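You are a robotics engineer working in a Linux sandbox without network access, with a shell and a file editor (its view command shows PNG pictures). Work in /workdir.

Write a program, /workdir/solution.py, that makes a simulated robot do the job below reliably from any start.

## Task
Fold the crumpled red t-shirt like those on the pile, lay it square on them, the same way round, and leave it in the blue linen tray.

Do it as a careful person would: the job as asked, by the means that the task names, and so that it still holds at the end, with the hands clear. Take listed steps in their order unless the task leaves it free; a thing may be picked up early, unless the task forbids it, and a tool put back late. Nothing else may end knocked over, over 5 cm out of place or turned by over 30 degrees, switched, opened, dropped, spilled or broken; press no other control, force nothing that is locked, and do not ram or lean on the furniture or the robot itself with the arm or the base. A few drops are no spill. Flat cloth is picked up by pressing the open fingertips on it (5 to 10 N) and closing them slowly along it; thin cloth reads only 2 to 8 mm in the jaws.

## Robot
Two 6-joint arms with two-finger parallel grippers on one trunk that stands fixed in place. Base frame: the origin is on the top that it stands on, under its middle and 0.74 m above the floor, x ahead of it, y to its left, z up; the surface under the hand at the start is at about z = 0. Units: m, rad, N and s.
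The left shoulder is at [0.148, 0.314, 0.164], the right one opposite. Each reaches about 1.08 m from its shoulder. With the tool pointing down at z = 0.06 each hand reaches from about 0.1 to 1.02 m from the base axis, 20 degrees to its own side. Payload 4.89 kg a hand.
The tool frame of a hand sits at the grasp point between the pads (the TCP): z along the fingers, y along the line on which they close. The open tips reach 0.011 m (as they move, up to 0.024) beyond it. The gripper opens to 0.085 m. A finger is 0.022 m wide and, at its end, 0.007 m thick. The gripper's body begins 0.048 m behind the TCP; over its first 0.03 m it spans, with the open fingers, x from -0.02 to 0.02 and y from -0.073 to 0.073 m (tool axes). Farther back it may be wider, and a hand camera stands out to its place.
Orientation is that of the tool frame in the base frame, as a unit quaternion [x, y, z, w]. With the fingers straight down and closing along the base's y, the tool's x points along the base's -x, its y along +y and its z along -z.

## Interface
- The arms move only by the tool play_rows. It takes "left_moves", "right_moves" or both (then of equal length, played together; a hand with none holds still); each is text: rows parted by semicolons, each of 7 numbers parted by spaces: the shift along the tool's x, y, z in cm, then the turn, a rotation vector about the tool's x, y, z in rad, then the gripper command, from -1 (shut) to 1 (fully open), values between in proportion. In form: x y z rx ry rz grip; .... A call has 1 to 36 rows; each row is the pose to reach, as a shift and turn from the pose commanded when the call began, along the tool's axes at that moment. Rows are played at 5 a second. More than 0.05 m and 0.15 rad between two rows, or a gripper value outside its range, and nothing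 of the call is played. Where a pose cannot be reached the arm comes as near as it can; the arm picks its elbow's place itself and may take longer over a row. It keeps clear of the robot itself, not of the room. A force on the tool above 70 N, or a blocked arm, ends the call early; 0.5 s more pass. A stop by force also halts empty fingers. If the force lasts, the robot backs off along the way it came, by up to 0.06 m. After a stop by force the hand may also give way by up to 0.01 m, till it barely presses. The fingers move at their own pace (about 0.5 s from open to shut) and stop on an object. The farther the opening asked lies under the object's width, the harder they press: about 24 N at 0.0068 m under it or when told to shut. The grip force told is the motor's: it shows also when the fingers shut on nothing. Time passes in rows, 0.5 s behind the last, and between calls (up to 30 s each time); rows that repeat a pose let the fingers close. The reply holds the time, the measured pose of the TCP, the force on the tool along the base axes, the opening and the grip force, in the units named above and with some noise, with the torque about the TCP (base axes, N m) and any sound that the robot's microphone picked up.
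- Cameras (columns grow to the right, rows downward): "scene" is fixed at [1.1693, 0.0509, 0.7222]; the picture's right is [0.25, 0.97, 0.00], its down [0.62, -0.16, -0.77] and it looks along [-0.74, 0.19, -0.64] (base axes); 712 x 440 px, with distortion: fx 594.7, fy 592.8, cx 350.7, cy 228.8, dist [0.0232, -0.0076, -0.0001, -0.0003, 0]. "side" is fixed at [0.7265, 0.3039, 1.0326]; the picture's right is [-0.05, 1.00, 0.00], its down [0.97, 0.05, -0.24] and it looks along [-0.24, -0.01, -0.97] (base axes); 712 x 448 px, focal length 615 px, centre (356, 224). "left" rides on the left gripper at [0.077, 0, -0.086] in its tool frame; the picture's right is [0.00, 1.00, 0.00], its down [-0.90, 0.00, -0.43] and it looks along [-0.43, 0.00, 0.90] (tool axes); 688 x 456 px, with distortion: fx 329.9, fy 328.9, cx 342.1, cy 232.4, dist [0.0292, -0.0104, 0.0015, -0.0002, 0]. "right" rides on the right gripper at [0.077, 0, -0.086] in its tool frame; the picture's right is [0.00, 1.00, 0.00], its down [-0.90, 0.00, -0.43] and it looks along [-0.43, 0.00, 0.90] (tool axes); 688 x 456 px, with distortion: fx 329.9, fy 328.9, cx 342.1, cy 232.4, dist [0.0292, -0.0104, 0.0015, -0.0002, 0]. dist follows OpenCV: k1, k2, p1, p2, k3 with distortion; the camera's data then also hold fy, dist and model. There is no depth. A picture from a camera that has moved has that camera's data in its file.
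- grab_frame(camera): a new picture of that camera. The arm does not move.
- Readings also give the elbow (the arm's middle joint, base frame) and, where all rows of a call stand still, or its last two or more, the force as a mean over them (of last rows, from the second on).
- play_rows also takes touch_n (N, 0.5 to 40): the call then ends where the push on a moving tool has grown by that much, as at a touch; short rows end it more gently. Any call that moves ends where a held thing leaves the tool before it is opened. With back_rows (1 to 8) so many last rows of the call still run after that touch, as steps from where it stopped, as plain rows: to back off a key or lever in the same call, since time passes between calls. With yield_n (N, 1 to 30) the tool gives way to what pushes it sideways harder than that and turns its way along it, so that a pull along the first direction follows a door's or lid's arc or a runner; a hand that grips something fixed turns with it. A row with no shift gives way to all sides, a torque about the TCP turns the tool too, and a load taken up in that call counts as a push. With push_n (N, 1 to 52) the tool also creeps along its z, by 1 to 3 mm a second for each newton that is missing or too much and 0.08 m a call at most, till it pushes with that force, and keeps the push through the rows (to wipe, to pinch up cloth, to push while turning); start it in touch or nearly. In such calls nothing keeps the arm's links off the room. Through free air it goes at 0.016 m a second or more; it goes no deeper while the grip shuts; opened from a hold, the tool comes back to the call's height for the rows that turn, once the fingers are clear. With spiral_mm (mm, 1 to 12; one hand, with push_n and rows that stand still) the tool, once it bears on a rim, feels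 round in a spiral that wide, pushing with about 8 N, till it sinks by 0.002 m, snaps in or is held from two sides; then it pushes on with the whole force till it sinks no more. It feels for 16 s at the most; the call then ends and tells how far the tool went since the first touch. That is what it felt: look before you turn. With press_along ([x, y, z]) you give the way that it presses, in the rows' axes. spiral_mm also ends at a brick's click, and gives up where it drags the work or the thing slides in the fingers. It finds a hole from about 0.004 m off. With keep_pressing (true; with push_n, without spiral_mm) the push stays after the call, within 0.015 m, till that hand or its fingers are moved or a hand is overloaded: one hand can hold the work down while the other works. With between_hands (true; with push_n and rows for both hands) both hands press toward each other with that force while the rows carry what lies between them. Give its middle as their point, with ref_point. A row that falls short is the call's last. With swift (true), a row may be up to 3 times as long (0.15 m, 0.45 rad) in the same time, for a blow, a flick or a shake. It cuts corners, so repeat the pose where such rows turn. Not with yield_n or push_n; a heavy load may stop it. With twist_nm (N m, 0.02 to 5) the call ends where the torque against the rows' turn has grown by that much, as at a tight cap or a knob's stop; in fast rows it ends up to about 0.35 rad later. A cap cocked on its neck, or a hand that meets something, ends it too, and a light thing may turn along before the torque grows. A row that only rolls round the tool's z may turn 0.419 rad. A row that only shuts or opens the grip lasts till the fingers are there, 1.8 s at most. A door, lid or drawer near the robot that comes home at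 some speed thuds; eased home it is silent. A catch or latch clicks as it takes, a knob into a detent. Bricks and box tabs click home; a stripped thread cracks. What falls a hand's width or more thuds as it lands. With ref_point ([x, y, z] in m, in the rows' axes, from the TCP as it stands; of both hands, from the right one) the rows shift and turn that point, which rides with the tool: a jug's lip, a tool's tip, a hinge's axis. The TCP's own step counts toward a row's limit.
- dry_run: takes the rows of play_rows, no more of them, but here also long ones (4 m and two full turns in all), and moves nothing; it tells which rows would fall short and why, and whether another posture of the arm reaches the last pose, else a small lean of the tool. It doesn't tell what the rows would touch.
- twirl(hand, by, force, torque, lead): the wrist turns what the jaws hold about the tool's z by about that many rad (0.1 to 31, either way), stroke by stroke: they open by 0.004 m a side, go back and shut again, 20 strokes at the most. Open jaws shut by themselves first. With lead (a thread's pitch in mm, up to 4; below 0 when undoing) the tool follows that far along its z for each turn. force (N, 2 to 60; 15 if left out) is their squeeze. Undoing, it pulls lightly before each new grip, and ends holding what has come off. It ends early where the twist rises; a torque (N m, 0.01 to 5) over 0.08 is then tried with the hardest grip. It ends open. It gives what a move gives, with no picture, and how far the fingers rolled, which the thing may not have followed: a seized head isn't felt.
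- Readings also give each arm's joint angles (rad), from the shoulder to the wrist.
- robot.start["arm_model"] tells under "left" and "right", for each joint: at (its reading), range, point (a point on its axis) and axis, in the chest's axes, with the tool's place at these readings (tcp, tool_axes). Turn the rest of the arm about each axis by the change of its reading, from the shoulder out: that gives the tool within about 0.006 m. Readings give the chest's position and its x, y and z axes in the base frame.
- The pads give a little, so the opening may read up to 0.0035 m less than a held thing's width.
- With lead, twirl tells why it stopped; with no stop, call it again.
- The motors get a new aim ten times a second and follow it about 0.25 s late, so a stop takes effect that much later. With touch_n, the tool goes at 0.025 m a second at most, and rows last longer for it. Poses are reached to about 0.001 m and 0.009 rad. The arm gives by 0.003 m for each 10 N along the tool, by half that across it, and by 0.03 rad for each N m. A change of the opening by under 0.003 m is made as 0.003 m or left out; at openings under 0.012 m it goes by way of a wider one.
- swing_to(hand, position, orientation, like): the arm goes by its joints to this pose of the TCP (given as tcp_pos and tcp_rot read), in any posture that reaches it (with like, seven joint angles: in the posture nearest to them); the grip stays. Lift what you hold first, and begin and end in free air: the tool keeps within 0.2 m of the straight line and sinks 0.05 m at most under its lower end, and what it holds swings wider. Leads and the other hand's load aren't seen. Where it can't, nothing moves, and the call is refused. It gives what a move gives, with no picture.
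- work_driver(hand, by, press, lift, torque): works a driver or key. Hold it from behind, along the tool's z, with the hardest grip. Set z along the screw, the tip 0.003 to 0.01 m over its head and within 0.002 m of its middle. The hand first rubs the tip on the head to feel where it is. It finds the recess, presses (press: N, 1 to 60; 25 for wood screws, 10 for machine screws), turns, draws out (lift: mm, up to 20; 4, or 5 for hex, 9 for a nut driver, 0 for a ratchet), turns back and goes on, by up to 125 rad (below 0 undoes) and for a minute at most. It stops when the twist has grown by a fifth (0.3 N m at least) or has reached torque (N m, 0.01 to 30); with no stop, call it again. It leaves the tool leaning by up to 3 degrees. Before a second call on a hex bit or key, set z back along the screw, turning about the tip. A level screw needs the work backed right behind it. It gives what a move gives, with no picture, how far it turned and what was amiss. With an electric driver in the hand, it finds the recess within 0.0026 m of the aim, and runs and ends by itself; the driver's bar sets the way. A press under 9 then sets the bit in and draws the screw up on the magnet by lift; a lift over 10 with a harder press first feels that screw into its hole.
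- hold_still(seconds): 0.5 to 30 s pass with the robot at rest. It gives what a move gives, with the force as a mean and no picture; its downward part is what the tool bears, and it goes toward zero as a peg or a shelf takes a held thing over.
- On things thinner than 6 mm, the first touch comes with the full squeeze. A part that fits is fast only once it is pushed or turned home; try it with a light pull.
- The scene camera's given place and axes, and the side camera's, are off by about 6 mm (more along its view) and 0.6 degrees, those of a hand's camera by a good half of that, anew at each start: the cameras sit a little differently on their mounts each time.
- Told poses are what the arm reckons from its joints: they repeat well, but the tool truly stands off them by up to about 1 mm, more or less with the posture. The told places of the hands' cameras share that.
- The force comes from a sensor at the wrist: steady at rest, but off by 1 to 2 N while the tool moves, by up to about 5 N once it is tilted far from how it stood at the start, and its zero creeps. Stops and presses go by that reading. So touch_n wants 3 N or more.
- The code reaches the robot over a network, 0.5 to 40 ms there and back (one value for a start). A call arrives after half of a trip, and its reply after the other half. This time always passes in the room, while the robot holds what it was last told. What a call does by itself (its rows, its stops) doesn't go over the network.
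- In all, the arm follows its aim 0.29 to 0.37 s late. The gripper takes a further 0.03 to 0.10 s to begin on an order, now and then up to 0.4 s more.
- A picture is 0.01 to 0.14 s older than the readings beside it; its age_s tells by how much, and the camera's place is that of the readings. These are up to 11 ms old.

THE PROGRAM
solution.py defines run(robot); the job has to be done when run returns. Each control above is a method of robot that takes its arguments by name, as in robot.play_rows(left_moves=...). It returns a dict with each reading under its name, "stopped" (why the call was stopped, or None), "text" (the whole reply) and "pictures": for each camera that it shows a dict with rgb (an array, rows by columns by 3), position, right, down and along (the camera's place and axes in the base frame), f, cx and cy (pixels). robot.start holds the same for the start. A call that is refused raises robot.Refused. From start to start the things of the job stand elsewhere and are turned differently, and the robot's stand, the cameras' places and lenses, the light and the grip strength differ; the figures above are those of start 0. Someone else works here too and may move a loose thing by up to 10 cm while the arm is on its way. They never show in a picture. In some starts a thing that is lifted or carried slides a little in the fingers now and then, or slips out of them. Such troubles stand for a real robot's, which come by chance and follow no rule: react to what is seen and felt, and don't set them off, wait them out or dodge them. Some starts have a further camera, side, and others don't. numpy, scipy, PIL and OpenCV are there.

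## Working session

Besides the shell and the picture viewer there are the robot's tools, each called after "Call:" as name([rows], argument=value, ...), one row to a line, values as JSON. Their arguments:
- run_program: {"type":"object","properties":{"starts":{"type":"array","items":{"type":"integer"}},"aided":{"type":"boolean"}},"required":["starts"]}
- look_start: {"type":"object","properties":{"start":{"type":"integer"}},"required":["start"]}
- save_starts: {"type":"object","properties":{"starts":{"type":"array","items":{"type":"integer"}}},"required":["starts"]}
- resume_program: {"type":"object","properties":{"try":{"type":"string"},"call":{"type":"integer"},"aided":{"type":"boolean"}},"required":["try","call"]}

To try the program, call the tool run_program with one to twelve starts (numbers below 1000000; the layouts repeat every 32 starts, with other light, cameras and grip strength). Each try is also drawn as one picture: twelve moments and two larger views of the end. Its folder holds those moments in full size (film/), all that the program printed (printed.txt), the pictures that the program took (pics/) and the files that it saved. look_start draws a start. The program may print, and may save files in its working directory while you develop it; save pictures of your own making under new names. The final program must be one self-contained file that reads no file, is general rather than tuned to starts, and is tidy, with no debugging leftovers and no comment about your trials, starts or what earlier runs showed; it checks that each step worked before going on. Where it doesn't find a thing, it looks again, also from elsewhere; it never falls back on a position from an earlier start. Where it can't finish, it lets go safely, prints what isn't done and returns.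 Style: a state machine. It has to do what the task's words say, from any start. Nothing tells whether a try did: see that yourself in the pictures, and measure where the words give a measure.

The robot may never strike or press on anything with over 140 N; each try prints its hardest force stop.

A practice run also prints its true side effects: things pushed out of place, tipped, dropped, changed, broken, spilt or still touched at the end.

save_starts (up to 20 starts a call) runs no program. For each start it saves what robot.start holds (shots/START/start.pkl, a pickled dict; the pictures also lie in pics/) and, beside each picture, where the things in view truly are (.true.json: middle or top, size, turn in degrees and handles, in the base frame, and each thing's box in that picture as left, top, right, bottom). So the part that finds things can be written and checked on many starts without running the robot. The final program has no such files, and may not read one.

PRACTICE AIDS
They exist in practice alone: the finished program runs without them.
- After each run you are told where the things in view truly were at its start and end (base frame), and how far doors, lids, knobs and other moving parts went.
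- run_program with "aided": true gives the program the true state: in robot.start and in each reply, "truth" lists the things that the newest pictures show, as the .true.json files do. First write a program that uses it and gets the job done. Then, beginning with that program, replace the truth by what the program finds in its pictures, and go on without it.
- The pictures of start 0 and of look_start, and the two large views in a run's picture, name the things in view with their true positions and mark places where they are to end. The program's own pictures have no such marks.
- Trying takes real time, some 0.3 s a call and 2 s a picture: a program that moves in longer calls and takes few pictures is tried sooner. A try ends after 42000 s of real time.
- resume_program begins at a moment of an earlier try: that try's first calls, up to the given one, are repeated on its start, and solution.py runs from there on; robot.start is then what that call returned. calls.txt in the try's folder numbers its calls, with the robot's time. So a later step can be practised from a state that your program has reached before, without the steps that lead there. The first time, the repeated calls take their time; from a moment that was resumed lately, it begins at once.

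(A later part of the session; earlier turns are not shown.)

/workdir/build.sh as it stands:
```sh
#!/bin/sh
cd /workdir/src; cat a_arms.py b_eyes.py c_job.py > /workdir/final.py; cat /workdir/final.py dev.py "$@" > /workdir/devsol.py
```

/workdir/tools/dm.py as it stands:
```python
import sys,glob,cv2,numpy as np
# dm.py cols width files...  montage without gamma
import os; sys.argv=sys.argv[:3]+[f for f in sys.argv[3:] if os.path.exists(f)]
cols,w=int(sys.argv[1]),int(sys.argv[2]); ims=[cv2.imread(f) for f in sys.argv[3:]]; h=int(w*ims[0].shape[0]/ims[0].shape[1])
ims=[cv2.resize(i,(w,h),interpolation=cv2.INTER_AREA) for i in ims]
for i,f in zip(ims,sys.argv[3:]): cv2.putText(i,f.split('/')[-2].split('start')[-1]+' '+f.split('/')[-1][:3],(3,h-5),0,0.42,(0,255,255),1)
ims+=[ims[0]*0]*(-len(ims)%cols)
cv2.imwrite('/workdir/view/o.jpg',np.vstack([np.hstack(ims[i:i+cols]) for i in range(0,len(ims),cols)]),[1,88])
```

```bash
cd /workdir && python3 tools/dm.py 6 350 $(ls sim/out/1/d*.jpg sim/out/2/d*.jpg sim/out/22/d*.jpg sim/out/5/d*.jpg sim/out/6/d*.jpg | grep -v "take_far\|pile\|table" | head -36); grep -h "PIN\|STATE\|match\|touch_n\|align" sim/out/2/log.txt | cut -c17-220 | head -60; ls /tmp/reg_*; tail -n 24 $(ls -t /tmp/reg_*.txt | head -1) | cut -c1-330
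```

```text
0 STATE survey
5 STATE pull_out
9     PIN left [[113, 235], [158, 236], [180, 236], [203, 236], [248, 237], [100, 209], [117, 194], [122, 220], [138, 182], [141, 211], [160, 196], [159, 218], [180, 210], [317, 126]]
11 STATE trail
12 STATE take_far_end
15     PIN right [[516, -354], [484, -361], [477, -338], [477, -311], [498, -346], [497, -299]]
18 STATE trail
19 STATE take_far_end
22     PIN left [[484, 361], [516, 354], [478, 332], [497, 345]]
25   play touch_n | [0.48, 0.343, 0.642] F[-1.1, -9.3, -1.0] g0.003 | [0.474, -0.336, 0.64] F[-0.2, 9.2, -0.9] g0.003 STOP touch
27 STATE trail
28 STATE take_far_end
31     PIN right [[23, -233], [0, -210], [20, -207], [42, -217]]
34   play touch_n | [0.474, 0.393, 0.64] F[-0.1, -8.9, -1.0] g0.003 | [0.48, -0.393, 0.641] F[0.4, 8.7, -1.0] g0.003 STOP touch
34 STATE lay_open
37 STATE assess
40 STATE spread
41     PIN left [[579, -139], [596, -171], [598, -152], [596, -130]]
41     PIN right [[45, -234], [0, -233], [0, -186], [20, -207], [20, -183], [42, -217], [42, -198]]
43 STATE draw_flat
44   play touch_n | [0.835, 0.096, 0.664] F[-2.5, 0.8, -0.8] g0.003 | [0.342, 0.367, 0.667] F[1.9, -1.8, -0.9] g0.003
46 STATE assess
52   match (0.086,-0.041,-27.8) iou 0.734
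52   align (0.084,-0.015,-33.0) mm [172, 136, 104, 73, 32, 5, 12, 3, 10, 3, 2, 2, 4, 3, 2, 5, 6, 24, 77, 73, 71, 66, 51, 49, -1, -1, 57, 27, 27, 30, 35, 54, 77, 99, 125, 148]
52 STATE spread
53     PIN left [[0, -210], [0, -186], [20, -207], [42, -217], [63, -207]]
53     PIN right [[619, -164], [596, -171], [596, -130], [619, -111]]
55 STATE draw_flat
56   play touch_n | [0.859, 0.02, 0.664] F[-0.9, -1.7, -0.4] g0.003 | [0.567, -0.488, 0.675] F[1.0, 1.7, -0.7] g0.003
58 STATE assess
61   match (0.503,0.212,-125.1) iou 0.706
61   align (0.552,0.227,-134.6) mm [181, 136, 94, 56, 29, 36, 20, 9, 3, 8, 3, 13, 3, 6, 17, 2, 3, 39, 70, 57, 46, 36, 9, 3, 5, 28, -1, -1, -1, 85, 92, 102, 111, 126, 141, 156]
61 STATE spread
62     PIN left [[45, -234], [23, -233], [0, -233], [0, -210], [0, -186], [42, -217], [42, -198], [59, -184]]
62     PIN right [[619, -164], [579, -139], [580, -115], [596, -171], [598, -152], [596, -130], [595, -104]]
64 STATE draw_flat
65   play touch_n | [0.858, 0.02, 0.665] F[-2.4, -4.0, -1.0] g0.003 | [0.562, -0.502, 0.677] F[2.1, 3.5, -1.4] g0.003 STOP touch
67 STATE assess
73   match (0.488,0.255,-126.3) iou 0.733
73   align (0.477,0.269,-125.6) mm [136, 102, 66, 30, 2, 3, 9, 3, 3, 2, 4, 3, 3, 3, 4, 4, 9, 29, 94, 89, 85, 80, 76, 74, 74, 67, 80, 45, -1, -1, 27, 33, 44, 60, 83, 108]
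73 STATE spread
74     PIN left [[45, -234], [0, -233], [0, -210], [20, -183], [42, -217], [42, -198], [41, -170]]
74     PIN right [[619, -164], [579, -139], [596, -171], [596, -130], [619, -111], [616, -93]]
76 STATE draw_flat
77   play touch_n | [0.337, 0.38, 0.678] F[1.2, -1.9, -1.0] g0.003 | [0.833, 0.07, 0.664] F[-1.3, 0.3, -1.2] g0.003
79 STATE assess
82   match (0.053,-0.106,-14.5) iou 0.747
82   align (0.054,-0.199,2.5) mm [99, 73, 49, 29, 13, 3, 16, 6, 10, 34, 3, 2, 11, 4, 5, 36, 36, 37, 5, 21, 43, 70, 95, 120, 146, -1, -1, -1, -1, -1, -1, 12, 30, 3, 31, 64]
82 STATE spread
83     PIN left [[464, 347], [516, 354], [528, 333], [477, 308], [478, 332], [496, 302], [497, 321], [497, 345], [520, 288]]
83     PIN right [[20, -73], [19, -48], [19, -24], [41, -58]]
85 STATE draw_flat
86   play touch_n | [0.408, 0.355, 0.678] F[0.8, 0.1, -0.7] g0.003 | [0.87, -0.003, 0.664] F[-1.3, 1.3, -1.9] g0.003
88 STATE assess
94   match (0.642,-0.308,155.0) iou 0.685
94 STATE spread
94 STATE pull_out
95     PIN left [[396, 266], [406, 306], [426, 320], [418, 230], [420, 276], [418, 298], [439, 241]]
97 STATE trail
98 STATE take_far_end
/tmp/reg_a.txt
/tmp/reg_b.txt
43 170s t=285 (np.False_, 'tray 0.000 edges(near far right left) [  5.4 -30.7  63.5 -13.7] fill 0.33 neck [-0.173 -0.534  0.585] up True top 0.650') []
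   survey pull_out trail take_far_end trail take_far_end lay_open assess spread draw_flat trail take_far_end trail take_far_end trail take_far_end lay_open assess spread draw_flat assess spread draw_flat trail take_far_end lay_open assess spread draw_flat assess spread draw_flat assess spread draw_flat assess spread draw_flat tr
46 180s t=289 (np.False_, 'tray 0.000 edges(near far right left) [ 13.8 -37.6  40.4 -53.5] fill 0.55 neck [-0.242 -0.473  0.421] up False top 0.712') []
   survey pull_out trail take_far_end trail take_far_end lay_open assess spread draw_flat assess spread pull_out trail take_far_end trail take_far_end trail take_far_end lay_open assess spread draw_flat assess pull_out trail take_far_end trail take_far_end trail take_far_end lay_open assess pull_out trail take_far_end lay_open a
47 129s t=252 (np.False_, 'tray 0.000 edges(near far right left) [ 30.7   1.1  81.6 -61.4] fill 0.01 neck [ 0.003 -0.549  0.003] up False top 0.056') []
   survey pull_out trail take_far_end [take_far_end: the shirt is not in sight] recover put_down make_room assess pull_out trail take_far_end trail take_far_end trail take_far_end lay_open assess spread draw_flat assess spread pull_out trail take_far_end lay_open assess spread draw_flat assess spread draw_flat assess spread draw
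48 131s t=279 (np.False_, 'tray 0.000 edges(near far right left) [ 29.8  -7.8  79.9 -45.4] fill 0.16 neck [-0.349 -0.389  0.003] up False top 0.032') [(177.5, 'HIT mast left -0.014')]
   survey pull_out trail take_far_end trail take_far_end lay_open assess spread draw_flat assess spread draw_flat assess spread draw_flat assess spread draw_flat assess fold_side fold_hem spread draw_flat assess spread draw_flat assess spread draw_flat assess spread draw_flat assess spread draw_flat assess spread draw_flat asses
49 171s t=171 (np.False_, 'tray 0.000 edges(near far right left) [-30.1   6.7   9.6 -25.6] fill 0.77 neck [ 0.159 -0.159  0.161] up False top 0.320') [(103.5, 'slip right 27 N'), (103.9, 'slip left 25 N')]
   survey pull_out trail take_far_end lay_open assess spread draw_flat assess spread draw_flat assess spread draw_flat assess fold_side spread [spread: the cloth slipped out of the left and the right hand] recover assess pull_out trail take_far_end [take_far_end: the shirt is not in sight] recover put_down make_room assess pull_
50 70s t=89 (np.False_, 'tray 0.000 edges(near far right left) [-18.1   7.5  16.2 -26.1] fill 0.60 neck [ 0.093 -0.253  0.003] up False top 0.315') []
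   survey pull_out trail take_far_end [take_far_end: the shirt is not in sight] recover put_down make_room assess pull_out trail take_far_end [take_far_end: the shirt is not in sight] recover put_down make_room assess pull_out trail take_far_end [take_far_end: the shirt is not in sight] recover put_down make_room assess pull_out
51 53s t=128 (np.False_, 'tray 0.232 edges(near far right left) [-3.8 -0.4 -0.5  2.2] fill 0.85 neck [-0.071 -0.036  0.056] up True top 0.081') [(102.0, 'HIT box2 left -0.000 at [0.6  0.48 0.02]')]
   survey pull_out trail take_far_end trail take_far_end lay_open assess spread draw_flat assess fold_side fold_hem measure fetch_tray drape check [check: too far along] take_back
52 106s t=238 (np.False_, 'tray 0.000 edges(near far right left) [ 29.8 -11.7  64.7 -33.4] fill 0.40 neck [-0.248 -0.766  0.01 ] up False top 0.036') []
   survey pull_out trail take_far_end trail take_far_end lay_open assess spread draw_flat assess fold_side spread draw_flat assess spread draw_flat assess spread draw_flat assess spread draw_flat assess spread draw_flat assess spread draw_flat assess spread draw_flat assess spread draw_flat assess fold_side spread draw_flat asse
54 142s t=291 (np.False_, 'tray 0.000 edges(near far right left) [  6.7 -25.3  19.3 -34. ] fill 0.68 neck [-0.236 -0.245  0.114] up True top 0.664') []
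   survey pull_out trail take_far_end trail take_far_end lay_open assess spread draw_flat assess spread draw_flat trail take_far_end trail take_far_end trail take_far_end lay_open assess spread pull_out trail take_far_end trail take_far_end trail take_far_end lay_open assess spread draw_flat assess spread draw_flat trail take_fa
56 160s t=262 (np.False_, 'tray 0.000 edges(near far right left) [ -0.9 -27.9  57.5 -21.3] fill 0.45 neck [-0.147 -0.146  0.61 ] up True top 0.680') [(103.6, 'slip left 25 N'), (103.6, 'slip right 25 N')]
   survey pull_out trail take_far_end trail take_far_end trail take_far_end lay_open assess spread draw_flat assess spread draw_flat [draw_flat: the cloth slipped out of the left and the right hand] recover assess pull_out trail take_far_end [take_far_end: the shirt is not in sight] recover put_down make_room assess pull_out tra
57 135s t=285 (np.False_, 'tray 0.000 edges(near far right left) [ -3.6 -26.5  71.9 -36. ] fill 0.26 neck [-0.123 -0.752  0.578] up True top 0.658') []
   survey pull_out trail take_far_end trail take_far_end trail take_far_end lay_open assess spread draw_flat assess spread draw_flat assess spread draw_flat assess spread draw_flat assess spread pull_out trail take_far_end trail take_far_end trail take_far_end lay_open assess spread pull_out trail take_far_end trail take_far_end
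58 124s t=261 (np.False_, 'tray 0.000 edges(near far right left) [ 38.8  -5.   78.3 -42.2] fill 0.12 neck [-0.162 -0.716  0.002] up False top 0.048') []
   survey pull_out trail take_far_end trail take_far_end trail take_far_end lay_open assess spread draw_flat assess spread draw_flat assess spread draw_flat assess spread draw_flat assess spread pull_out trail take_far_end lay_open assess spread draw_flat assess spread draw_flat assess spread draw_flat assess spread draw_flat as
```

View /workdir/view/o.jpg

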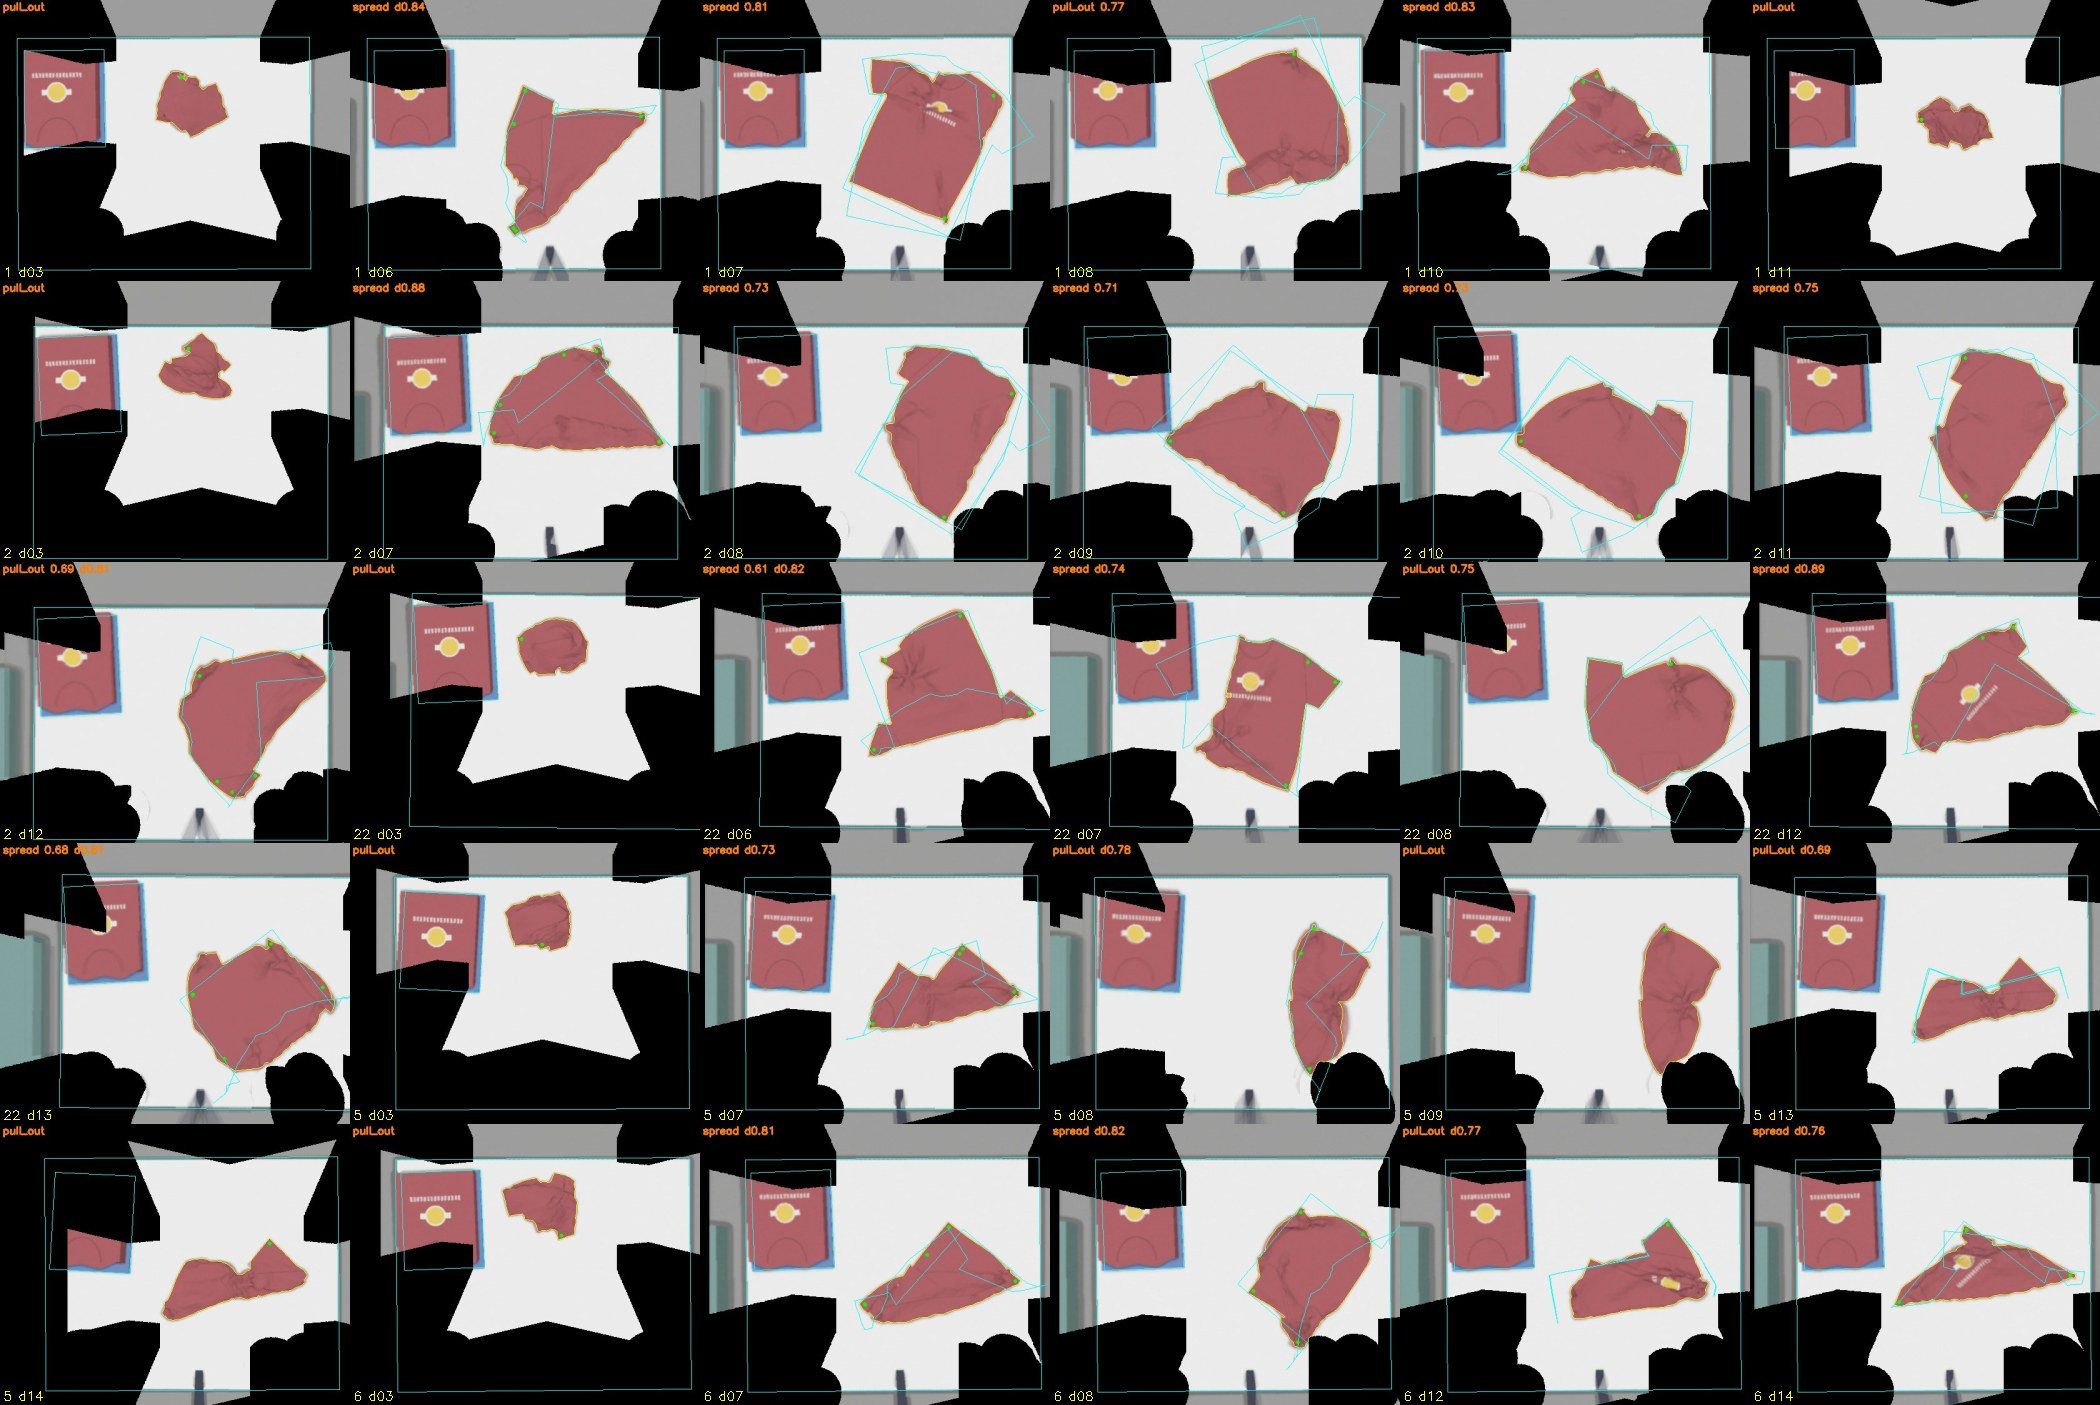

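```bash
cd /workdir; ./build.sh; cat real.sh; cat sim/many.sh; wc -l src/*.py
```

```text
#!/bin/sh
# real.sh "DEV options" [extra src]
cd /workdir; o=$1; shift; ./build.sh "$@"; cp devsol.py solution.py; echo "DEV.update($o)" >> solution.py
#!/bin/sh
# many.sh "opts" starts...
cd /workdir/sim; o=$1; shift; export OMP_NUM_THREADS=1 OPENBLAS_NUM_THREADS=1
printf '%s\n' "$@" | xargs -P2 -I{} sh -c "python3 go.py {} $o > /tmp/o{} 2>&1"; for s in "$@"; do cut -c1-700 /tmp/o$s; done
   475 src/a_arms.py
   400 src/b_eyes.py
   956 src/c_job.py
   124 src/dev.py
  1955 total
```

```bash
cd /workdir; cat src/c_job.py | sed -n 1,330p
```

```text
# ---------------------------------------------------------------- where and how to lay the shirt

DIAGONAL = 0.7
# The pairs of corners from which the shirt hangs open, with the cost of the creases that each leaves.
HOLD_COSTS = {("hem", "hem"): 0, ("hem", "shoulder"): 0, ("hem", "sleeve"): 10}
PACKET = 0.362
WAIST = SHIRT_LENGTH - PACKET
# How far a pinch draws an edge in, and how much cloth it and the crease take up together.
PINCH, GATHER = 0.021, 0.036
# The opening of the fingers on all four layers of the half folded shirt.
FOUR_LAYERS = 0.0055
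HOVER = 0.1
# The real seconds that the job may take, and the robot's seconds for folding the shirt once and for the last steps.
TIME_ALLOWED, ROUND, ENDING = 41000, 340, 110
# How often the shirt is folded at most, and how many troubles are put up with.
ROUNDS, PATIENCE = 6, 20
FAST, CARRY, SLOW = 0.55, 0.33, 0.15
HANG_PLACE = np.array([0.48, 0.0])
CAMERA = np.array([0.077, 0, -0.086 - FINGERTIP])
PLACES = Frame(*(lambda x, y, angle: (np.c_[x.ravel(), y.ravel()], angle.ravel()))(
    *np.meshgrid(np.arange(0.1, 0.85, 0.02), np.arange(-0.45, 0.55, 0.02), np.arange(-24, 24) * PI / 24)))

# The path on which one side is folded in while the shirt is drawn flat.
FOLD_BACK = [(CARRY, 0.5, 0.62), (CARRY, 0.46, 0.42), (0.38, 0.24, 0.2), (0.25, 0.035, 0.1), (SLOW, 0.1, 0.06),
             (SLOW, 0.14, 0.012)]
# The hands' zigzag over the pile: speed, distance back from the last place, height, and how much
# farther back they go for a shirt that is narrower than it should be.
ZIGZAG = [(CARRY, 0.087, 0.51, 1), (0.2, 0.345, 0.298, 1), (0.2, 0.16, 0.18, 0.4), (0.2, 0.033, 0.067, 0), (0.1, 0, 0.018, 0)]
# How far inside the pile's edge the hands end: the one at the shoulder, and the one at the waist.
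LAST_INSETS = (0.011, 0.019)
# A hand scoops up all layers of a crease: how far in it grips, how much it is tilted, and how far it sweeps.
BITE, TILT, SWEEP = 0.036, 0.45, 0.027

# How a held shirt comes to lie: the hands' speed and places at each stage, the way that they draw it,
# the points that it then covers, and how far the opened fingers stroke on to unroll what they had gathered.
Layout = namedtuple("Layout", "stages way cover stroke", defaults=[0.0])
# A layout put somewhere, a name for the hold, and the places where the hands pinch.
Option = namedtuple("Option", "cost layout frame hold points", defaults=[None, None])
# The half folded shirt: the places to take it by, the middle of its length, and how far out its free side lies.
Packet = namedtuple("Packet", "grasps middle breadth")


def ramp(value, easy, limit):
    """A cost that begins at an easy value, grows steeply near a limit and has no bound a little beyond it."""
    square = np.maximum((value - easy) / (limit - easy), 0) ** 2
    return np.where(square > 1.5, np.inf, square + 2 * square * square * square)


def reach_effort(hand, point, height=0.0):
    """A rough cost of having a hand at a place."""
    own, other = (length(point - BASES[h][:2]) for h in (hand, OTHER[hand]))
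    return (ramp(np.hypot(own, max(height - 0.16, 0)), 0.85, 1.04) + ramp(own, 0.34, 0.24)
            + ramp(other, 0.33, 0.2) + ramp(length(point), 0.3, 0.14) + 5 * ramp(point[..., 0], 0.2, -0.15))


def effort(left, right, heights=(0.0, 0.0)):
    """A rough cost of having both hands at places."""
    crossed = np.abs(wrap(bearing(left - right) - bearing((left + right) / 2 + [0.3, 0]) - PI / 2))
    return sum(map(reach_effort, HANDS, (left, right), heights)) + ramp(crossed, 0.7, 2.2)


def either_way(*pairs):
    """The cost of taking both hands through pairs of places, whichever hand takes which."""
    return np.minimum(sum(effort(a, b) for a, b in pairs), sum(effort(b, a) for a, b in pairs))


def drawn_flat(ends, way, depth, cover, path=None):
    """The layout of a shirt that hangs by two points and is drawn over the table until they are at their ends.

    The path gives the hands' speed, distance short of the ends, and height.
    """
    path = path or [(CARRY, depth + 0.05, depth + 0.04), (CARRY, 0.86 * depth, 0.8 * depth),
                    (0.38, 0.42 * depth, 0.35 * depth), (0.3, 0.06, 0.035), (SLOW, 0, 0.012)]
    return Layout([(speed, lifted({hand: end - back * unit(way) for hand, end in ends.items()}, height))
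                   for speed, back, height in path], way, cover)


def turned_over(starts, ends, rise, height):
    """The stages that take two held points over to their ends in low arcs."""
    return [(SLOW if angle > 3 else 0.28,
             {hand: np.array([*(start + (ends[hand] - start) * (1 - math.cos(angle)) / 2),
                              height + rise * length(ends[hand] - start) * math.sin(angle)])
              for hand, start in starts.items()}) for angle in np.linspace(0, PI, 7)[1:]]


def rough_layouts(span):
    """The layouts of a shirt that is held by any two points."""
    depth = np.interp(span, [0.5, 0.72], [0.62, 0.47])
    cover = cover_points(np.array([[0, span / 2], [0, -span / 2], [-depth, -0.17], [-depth, 0.17]]))
    return [drawn_flat({"left": np.array([0, y]), "right": np.array([0, -y])}, 0.0, depth, cover)
            for y in (span / 2, -span / 2)]


def hold_of(corners):
    """The kinds of two corners, if the shirt hangs open from them."""
    kinds, sides = zip(*sorted(corners))
    return kinds if kinds in HOLD_COSTS and (sides[0] == sides[1]) == (kinds[0] != kinds[1]) else None


def flat_layout(corners):
    """The layout of a shirt that is held by its hem or by one side."""
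    ends = dict(zip(HANDS, map(grasp_place, corners)))
    way = bearing(ends["left"] - ends["right"]) + PI / 2
    way += PI * ((COVER.mean(0) - ends["left"]) @ unit(way) > 0)
    cover = COVER[(COVER - ends["left"]) @ unit(way) < 0.04]
    return drawn_flat(ends, way, ((ends["left"] - OUTLINE) @ unit(way)).max() - 0.015, cover)


def creased_layout(corners):
    """The layout of a shirt that is held by one side, which is folded in as it comes down."""
    side = corners[0][1]
    ends = dict(zip(HANDS, map(grasp_place, corners)))
    cover = cover_points(folded_outline(side, 0))
    return drawn_flat(ends, side * PI / 2, None, cover, FOLD_BACK)._replace(stroke=-0.03)


def spanned(layout, span):
    """The layout with the hands a given distance apart."""
    stages = [(speed, spaced((ends["left"] + ends["right"])[:2] / 2, bearing(ends["left"] - ends["right"]), span,
                             ends["left"][2])) for speed, ends in layout.stages]
    return layout._replace(stages=stages)


def folded_places(places, side):
    """Where places on one side go when it is folded in."""
    return np.c_[places[:, 0], side * np.minimum(2 * SIDE_FOLD + GATHER - side * places[:, 1], SIDE_FOLD - 0.038)]


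def hem_places(side):
    """Where the hem is pinched once one side is folded in."""
    return np.array([[INSET, side * (SIDE_FOLD - INSET)], [INSET, -side * 0.2]])


def raised_places(places):
    """Where places on the hem go when it is brought up over the waist, and a little farther if they fall short."""
    along = 2 * WAIST - GATHER - places[:, 0]
    return np.c_[along + np.clip(0.53 - along, 0, 0.02) + [0, 0.01], places[:, 1] + 0.004 * np.sign(places[0, 1])]


def usual_packet(side):
    """The half folded shirt as it should be, held on its folded side at the shoulder and at the waist."""
    grasps = np.array([[0.56, side * (SIDE_FOLD - BITE)], [WAIST + 0.042, side * (SIDE_FOLD - BITE)]])
    return Packet(grasps, WAIST + PACKET / 2, HALF_OUTLINE[0, 1])


def pile_layout(hands, side, packet):
    """The layout, in the pile's frame, of the half folded shirt that is held at two places on its crease."""
    along = packet.middle - packet.grasps[:, 0] + [-0.008, 0.002]
    lack = np.clip(HALF_OUTLINE[0, 1] - packet.breadth, -0.03, 0.015)
    stages = [(speed, {hand: np.array([x, side * (PILE_HALF[1] - inset - back - gain * lack), PILE_TOP + height])
                       for hand, x, inset in zip(hands, along, LAST_INSETS)}) for speed, back, height, gain in ZIGZAG]
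    return Layout(stages, side * PI / 2, PILE_OUTLINE)


def stage_effort(points, frames):
    return effort(*(frames.world(points[hand]) for hand in HANDS), [points[hand][2] for hand in HANDS])


def placements(layout, room, goal):
    """Options of frames in which the shirt could be laid out, the best first."""
    def kept(frames, cost):
        return Frame(frames.origin[cost < np.inf], frames.angle[cost < np.inf]), cost[cost < np.inf]

    way, across = unit(layout.way), unit(layout.way + PI / 2)
    farthest, *_, last = sorted((points for _, points in layout.stages), key=lambda points: points["left"][:2] @ way)
    frames = PLACES.moved(-layout.cover.mean(0))
    frames, cost = kept(frames, stage_effort(last, frames))
    for end in last.values():
        cost += ramp(room.free(frames.world(end)), 0.06, 0.02)
        cost += ramp(room.off_tray(frames.world(end[:2] - 0.1 * way)), 0.06, 0.02)
    frames, cost = kept(frames, cost + stage_effort(farthest, frames))
    spread = (layout.cover - farthest["left"][:2]) @ across
    curtain = frames.world(farthest["left"][:2] + np.linspace(spread.min(), spread.max(), 9)[:, None, None] * across)
    cost += 3 * ramp(off_robot(curtain).min(0), 0.16, 0.06) + ramp(room.off_counter(curtain).min(0), 0.15, 0.05)
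    frames, cost = kept(frames, cost)
    points = frames.world(layout.cover[:, None])
    off = (room.on_table(points) < 0).mean(0)
    cost += 3 * ramp(off, 0, 0.3) + 25 * off
    cost += 3 * ramp(room.off_tray(points).min(0), 0.04, -0.03) + 3 * ramp(off_robot(points).min(0), 0.05, 0.01)
    frames, cost = kept(frames, cost)
    cost += goal(frames)
    return [Option(cost[k], layout, Frame(frames.origin[k], frames.angle[k]))
            for k in np.argsort(cost)[:36:3] if cost[k] < np.inf]


def trail_lines(hand, room):
    """Frames along whose x a hand could trail the shirt, whose far end comes to lie a little past their origin."""
    start, end = PLACES.world([-0.08, 0]), PLACES.world([0.7, 0])
    cost = reach_effort(hand, start, 0.82) + 2 * ramp(room.on_table(start), 0.12, -0.03) + ramp(-end[:, 0], -0.35, -0.15)
    cost += 3 * ramp(room.on_table(end), 0.06, -0.12) + 4 * ramp(room.off_tray(PLACES.world([0.47, 0])), 0.2, 0.04)
    for x in (0.02, 0.3):
        cost += effort(**{hand: end, OTHER[hand]: PLACES.world([x, 0])}) / 2
    for x in (-0.02, 0.14, 0.3):
        cost += 2 * ramp(room.free(PLACES.world([x, 0])), 0.15, 0.04)
    for x in (0.4, 0.55, 0.7):
        cost += ramp(off_robot(PLACES.world([x, 0])), 0.22, 0.1)
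    return [Frame(PLACES.origin[k], PLACES.angle[k]) for k in np.argsort(cost)[:30:2] if cost[k] < np.inf]


def pair_step(speed, left, right, grip=SHUT, tilt=None, rests=False, pause=0.0):
    """A step of both hands, which head along the line between them; a tilt points their fingers off it that way."""
    yaw = wrap(bearing(np.subtract(left, right)), PI / 2)
    leans = ANY_LEAN if tilt is None else BOTH_TIPS_DOWN + [0, np.dot(tilt, unit(yaw + PI / 2))]
    return Step(speed, {hand: Aim(point, yaw, grip, leans, rests) for hand, point in zip(HANDS, (left, right))}, pause)


def lifted(points, height):
    return {hand: np.array([*point[:2], height]) for hand, point in points.items()}


def shifted(points, across, rise=0.0):
    return {hand: point + [*across, rise] for hand, point in points.items()}


def descent(points, grip=AJAR, tilt=(0, 0)):
    """Steps that bring the open fingers of both hands down on two places."""
    return [pair_step(speed, **shifted(points, (0, 0), rise), grip=grip, tilt=tilt, rests=True)
            for speed, rise in [(FAST, HOVER), (0.25, 0.025), (0.08, 0)]]


def square_on(steps):
    return [step._replace(aims={hand: aim._replace(square=True) for hand, aim in step.aims.items()}) for step in steps]


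def spaced(middle, angle, span, height):
    return lifted({"left": middle + unit(angle) * span / 2, "right": middle - unit(angle) * span / 2}, height)


def carry_steps(points, middle, target, clearance):
    """Steps that lift two held points above the middle of the cloth and swing them round to above a target."""
    (start, line), (end, final) = (((p["left"] + p["right"])[:2] / 2, (p["left"] - p["right"])[:2])
                                   for p in (points, target))
    first, last = wrap(bearing(line), PI / 2), wrap(bearing(final), PI / 2)
    route = [(start + 0.4 * (middle - start), first, 0.3)]
    route += [(middle + share * (end - middle), first + share * (last - first), 1) for share in np.linspace(0, 1, 4)]
    steps = []
    for centre, angle, rise in route:
        ends = spaced(centre, angle, length(line) + rise * (length(final) - length(line)), 0)
        for hand in HANDS:
            ends[hand][2] = (1 - rise) * points[hand][2] + rise * (target[hand][2] + clearance)
        steps.append(pair_step(CARRY, **ends))
    return steps


def placed_stages(layout, frame):
    return [(speed, {hand: np.array([*frame.world(p), p[2]]) for hand, p in ends.items()}) for speed, ends in layout.stages]


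def lay_legs(option):
    """Legs that let the held shirt down and let go of it."""
    stages, stroke = placed_stages(option.layout, option.frame), option.layout.stroke
    onward = stroke * unit(option.frame.angle + option.layout.way)
    release = [(SLOW, 0, 0, NARROW, 0.4), (SLOW, 0.15, 0.005, NARROW, 0), (0.1, 1, 0.005, NARROW, 0)]
    release = (release if stroke else [(SLOW, 0, 0, AJAR, 0.35)]) + [(CARRY, 1, 0.11, AJAR, 0)]
    return [[pair_step(speed, **ends) for speed, ends in stages],
            [pair_step(speed, **shifted(stages[-1][1], share * onward, rise), grip=grip, pause=pause)
             for speed, share, rise, grip, pause in release]]


def hanging_legs(points, middle, option, slack=0.0):
    """Legs that hang the shirt from two held points above where it is to be let down, do so, and let go of it.

    The hands get no farther apart on the way there than they are at first.
    """
    ends = placed_stages(option.layout, option.frame)[0][1]
    line = ends["left"] - ends["right"]
    span = min(length(line) - slack, length(points["left"] - points["right"]) + 0.01)
    target = spaced((ends["left"] + ends["right"])[:2] / 2, bearing(line), span, ends["left"][2])
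    carry = carry_steps(points, middle, target, 0.03) + [pair_step(0.07, **target)] * (not slack)
    return [carry, *lay_legs(option)]


def drape_legs(points, inward, layout, pile, last_tilt):
    """Legs that scoop up a crease at two points, peel it off the table, carry it to the pile, drape it and let go."""
    stages = placed_stages(layout, pile)
    back, peeled = -unit(pile.angle + layout.way), shifted(points, 0.1 * inward, 0.17)
    peel = [pair_step(SLOW, **shifted(points, 0.005 * inward, 0.04), tilt=TILT * inward),
            pair_step(0.25, **peeled, tilt=TILT * inward)]
    carry = carry_steps(peeled, (peeled["left"] + peeled["right"])[:2] / 2 + 0.1 * inward, stages[0][1], 0.04)
    down = [pair_step(speed, **ends, tilt=last_tilt * back if k > 2 else None) for k, (speed, ends) in enumerate(stages)]
    let_go = [pair_step(speed, **shifted(stages[-1][1], -away * back, rise), grip=NARROW, tilt=tilt, pause=pause)
              for speed, away, rise, tilt, pause in [(SLOW, 0, 0.004, last_tilt * back, 0.4),
                                                     (0.08, 0.03, 0.025, last_tilt * back, 0), (CARRY, 0.02, 0.11, None, 0)]]
    scoop = descent(shifted(points, -SWEEP * inward, -0.001), WIDE, TILT * inward)
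    return [square_on(scoop), square_on(peel),
            carry + [down[0]._replace(speed=0.12, pause=0.6)], down[1:], let_go]


def push_ways(tray, shift, gap):
    """Ways to set the open fingertips beside the tray and push it through its middle, at a slight slant at most.

    On its left the hand leans over the tray, as the counter overhangs there. Also returns the shift that results.
    """
    axis = np.abs(shift).argmax()
    way, end = np.eye(2)[axis] * np.sign(shift), abs(shift[axis])
    shift = np.where(way, shift, shift.clip(-end / 4, end / 4))
    lean, slant, aside = (0.42, 0.24, 0.02) if way[1] < 0 else (-0.12, -0.1, 0)
    side = Frame(tray.world([aside, 0] - shift / end * (TRAY_HALF[axis] + 0.0115)), tray.angle + bearing(way))
    drift = (shift / end - way) @ unit(bearing(way) + PI / 2)

    def at(turn, speed, ahead, height, pause=0.0):
        aim = Aim([*side.world([ahead + slant * height, drift * ahead]), height], side.angle + turn, WIDE,
                  np.array([[-lean * math.cos(turn), 0]]), True)
        return Step(speed, {"left": aim}, pause)

    legs = [[(FAST, -0.008, 0.19), (0.25, -gap, 0.05)], [(0.1, -gap, 0.002)],
            [(0.1, end, 0.002, 0.25), (0.1, end - 0.02, 0.006), (0.3, end - 0.03, 0.19)]]
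    return [[[at(turn, *step) for step in leg] for leg in legs] for turn in (0, PI)], shift


def camera_aim(place, target, yaw):
    """The aim that puts a hand's camera at a place, with a target in the part of its picture that is clear."""
    offset = Frame(place[:2], yaw).local(target)
    lean = math.atan2(length(offset), place[2]) * unit(bearing(offset)) + [-0.22, 0]
    point = place - attitude(np.array([[0, 0, 0, yaw, *lean]])).apply(CAMERA)[0]
    return Aim(point, yaw, OPEN, lean[None])


def reach_steps(hand, place, yaw, height):
    """Steps that bring one hand's open fingers down on a place, while the other hand goes to rest."""
    steps = [Step(speed, {hand: Aim([*place, height + rise], yaw, AJAR, BOTH_TIPS_DOWN, True)})
             for speed, rise in [(FAST, 0.15), (0.25, 0.027), (0.08, 0)]]
    steps[0].aims[OTHER[hand]] = rest_aim(OTHER[hand])
    return steps


def swing_steps(hand, points, yaw, pause=0.0):
    """Steps that take one holding hand through points, while the other hand goes to rest."""
```

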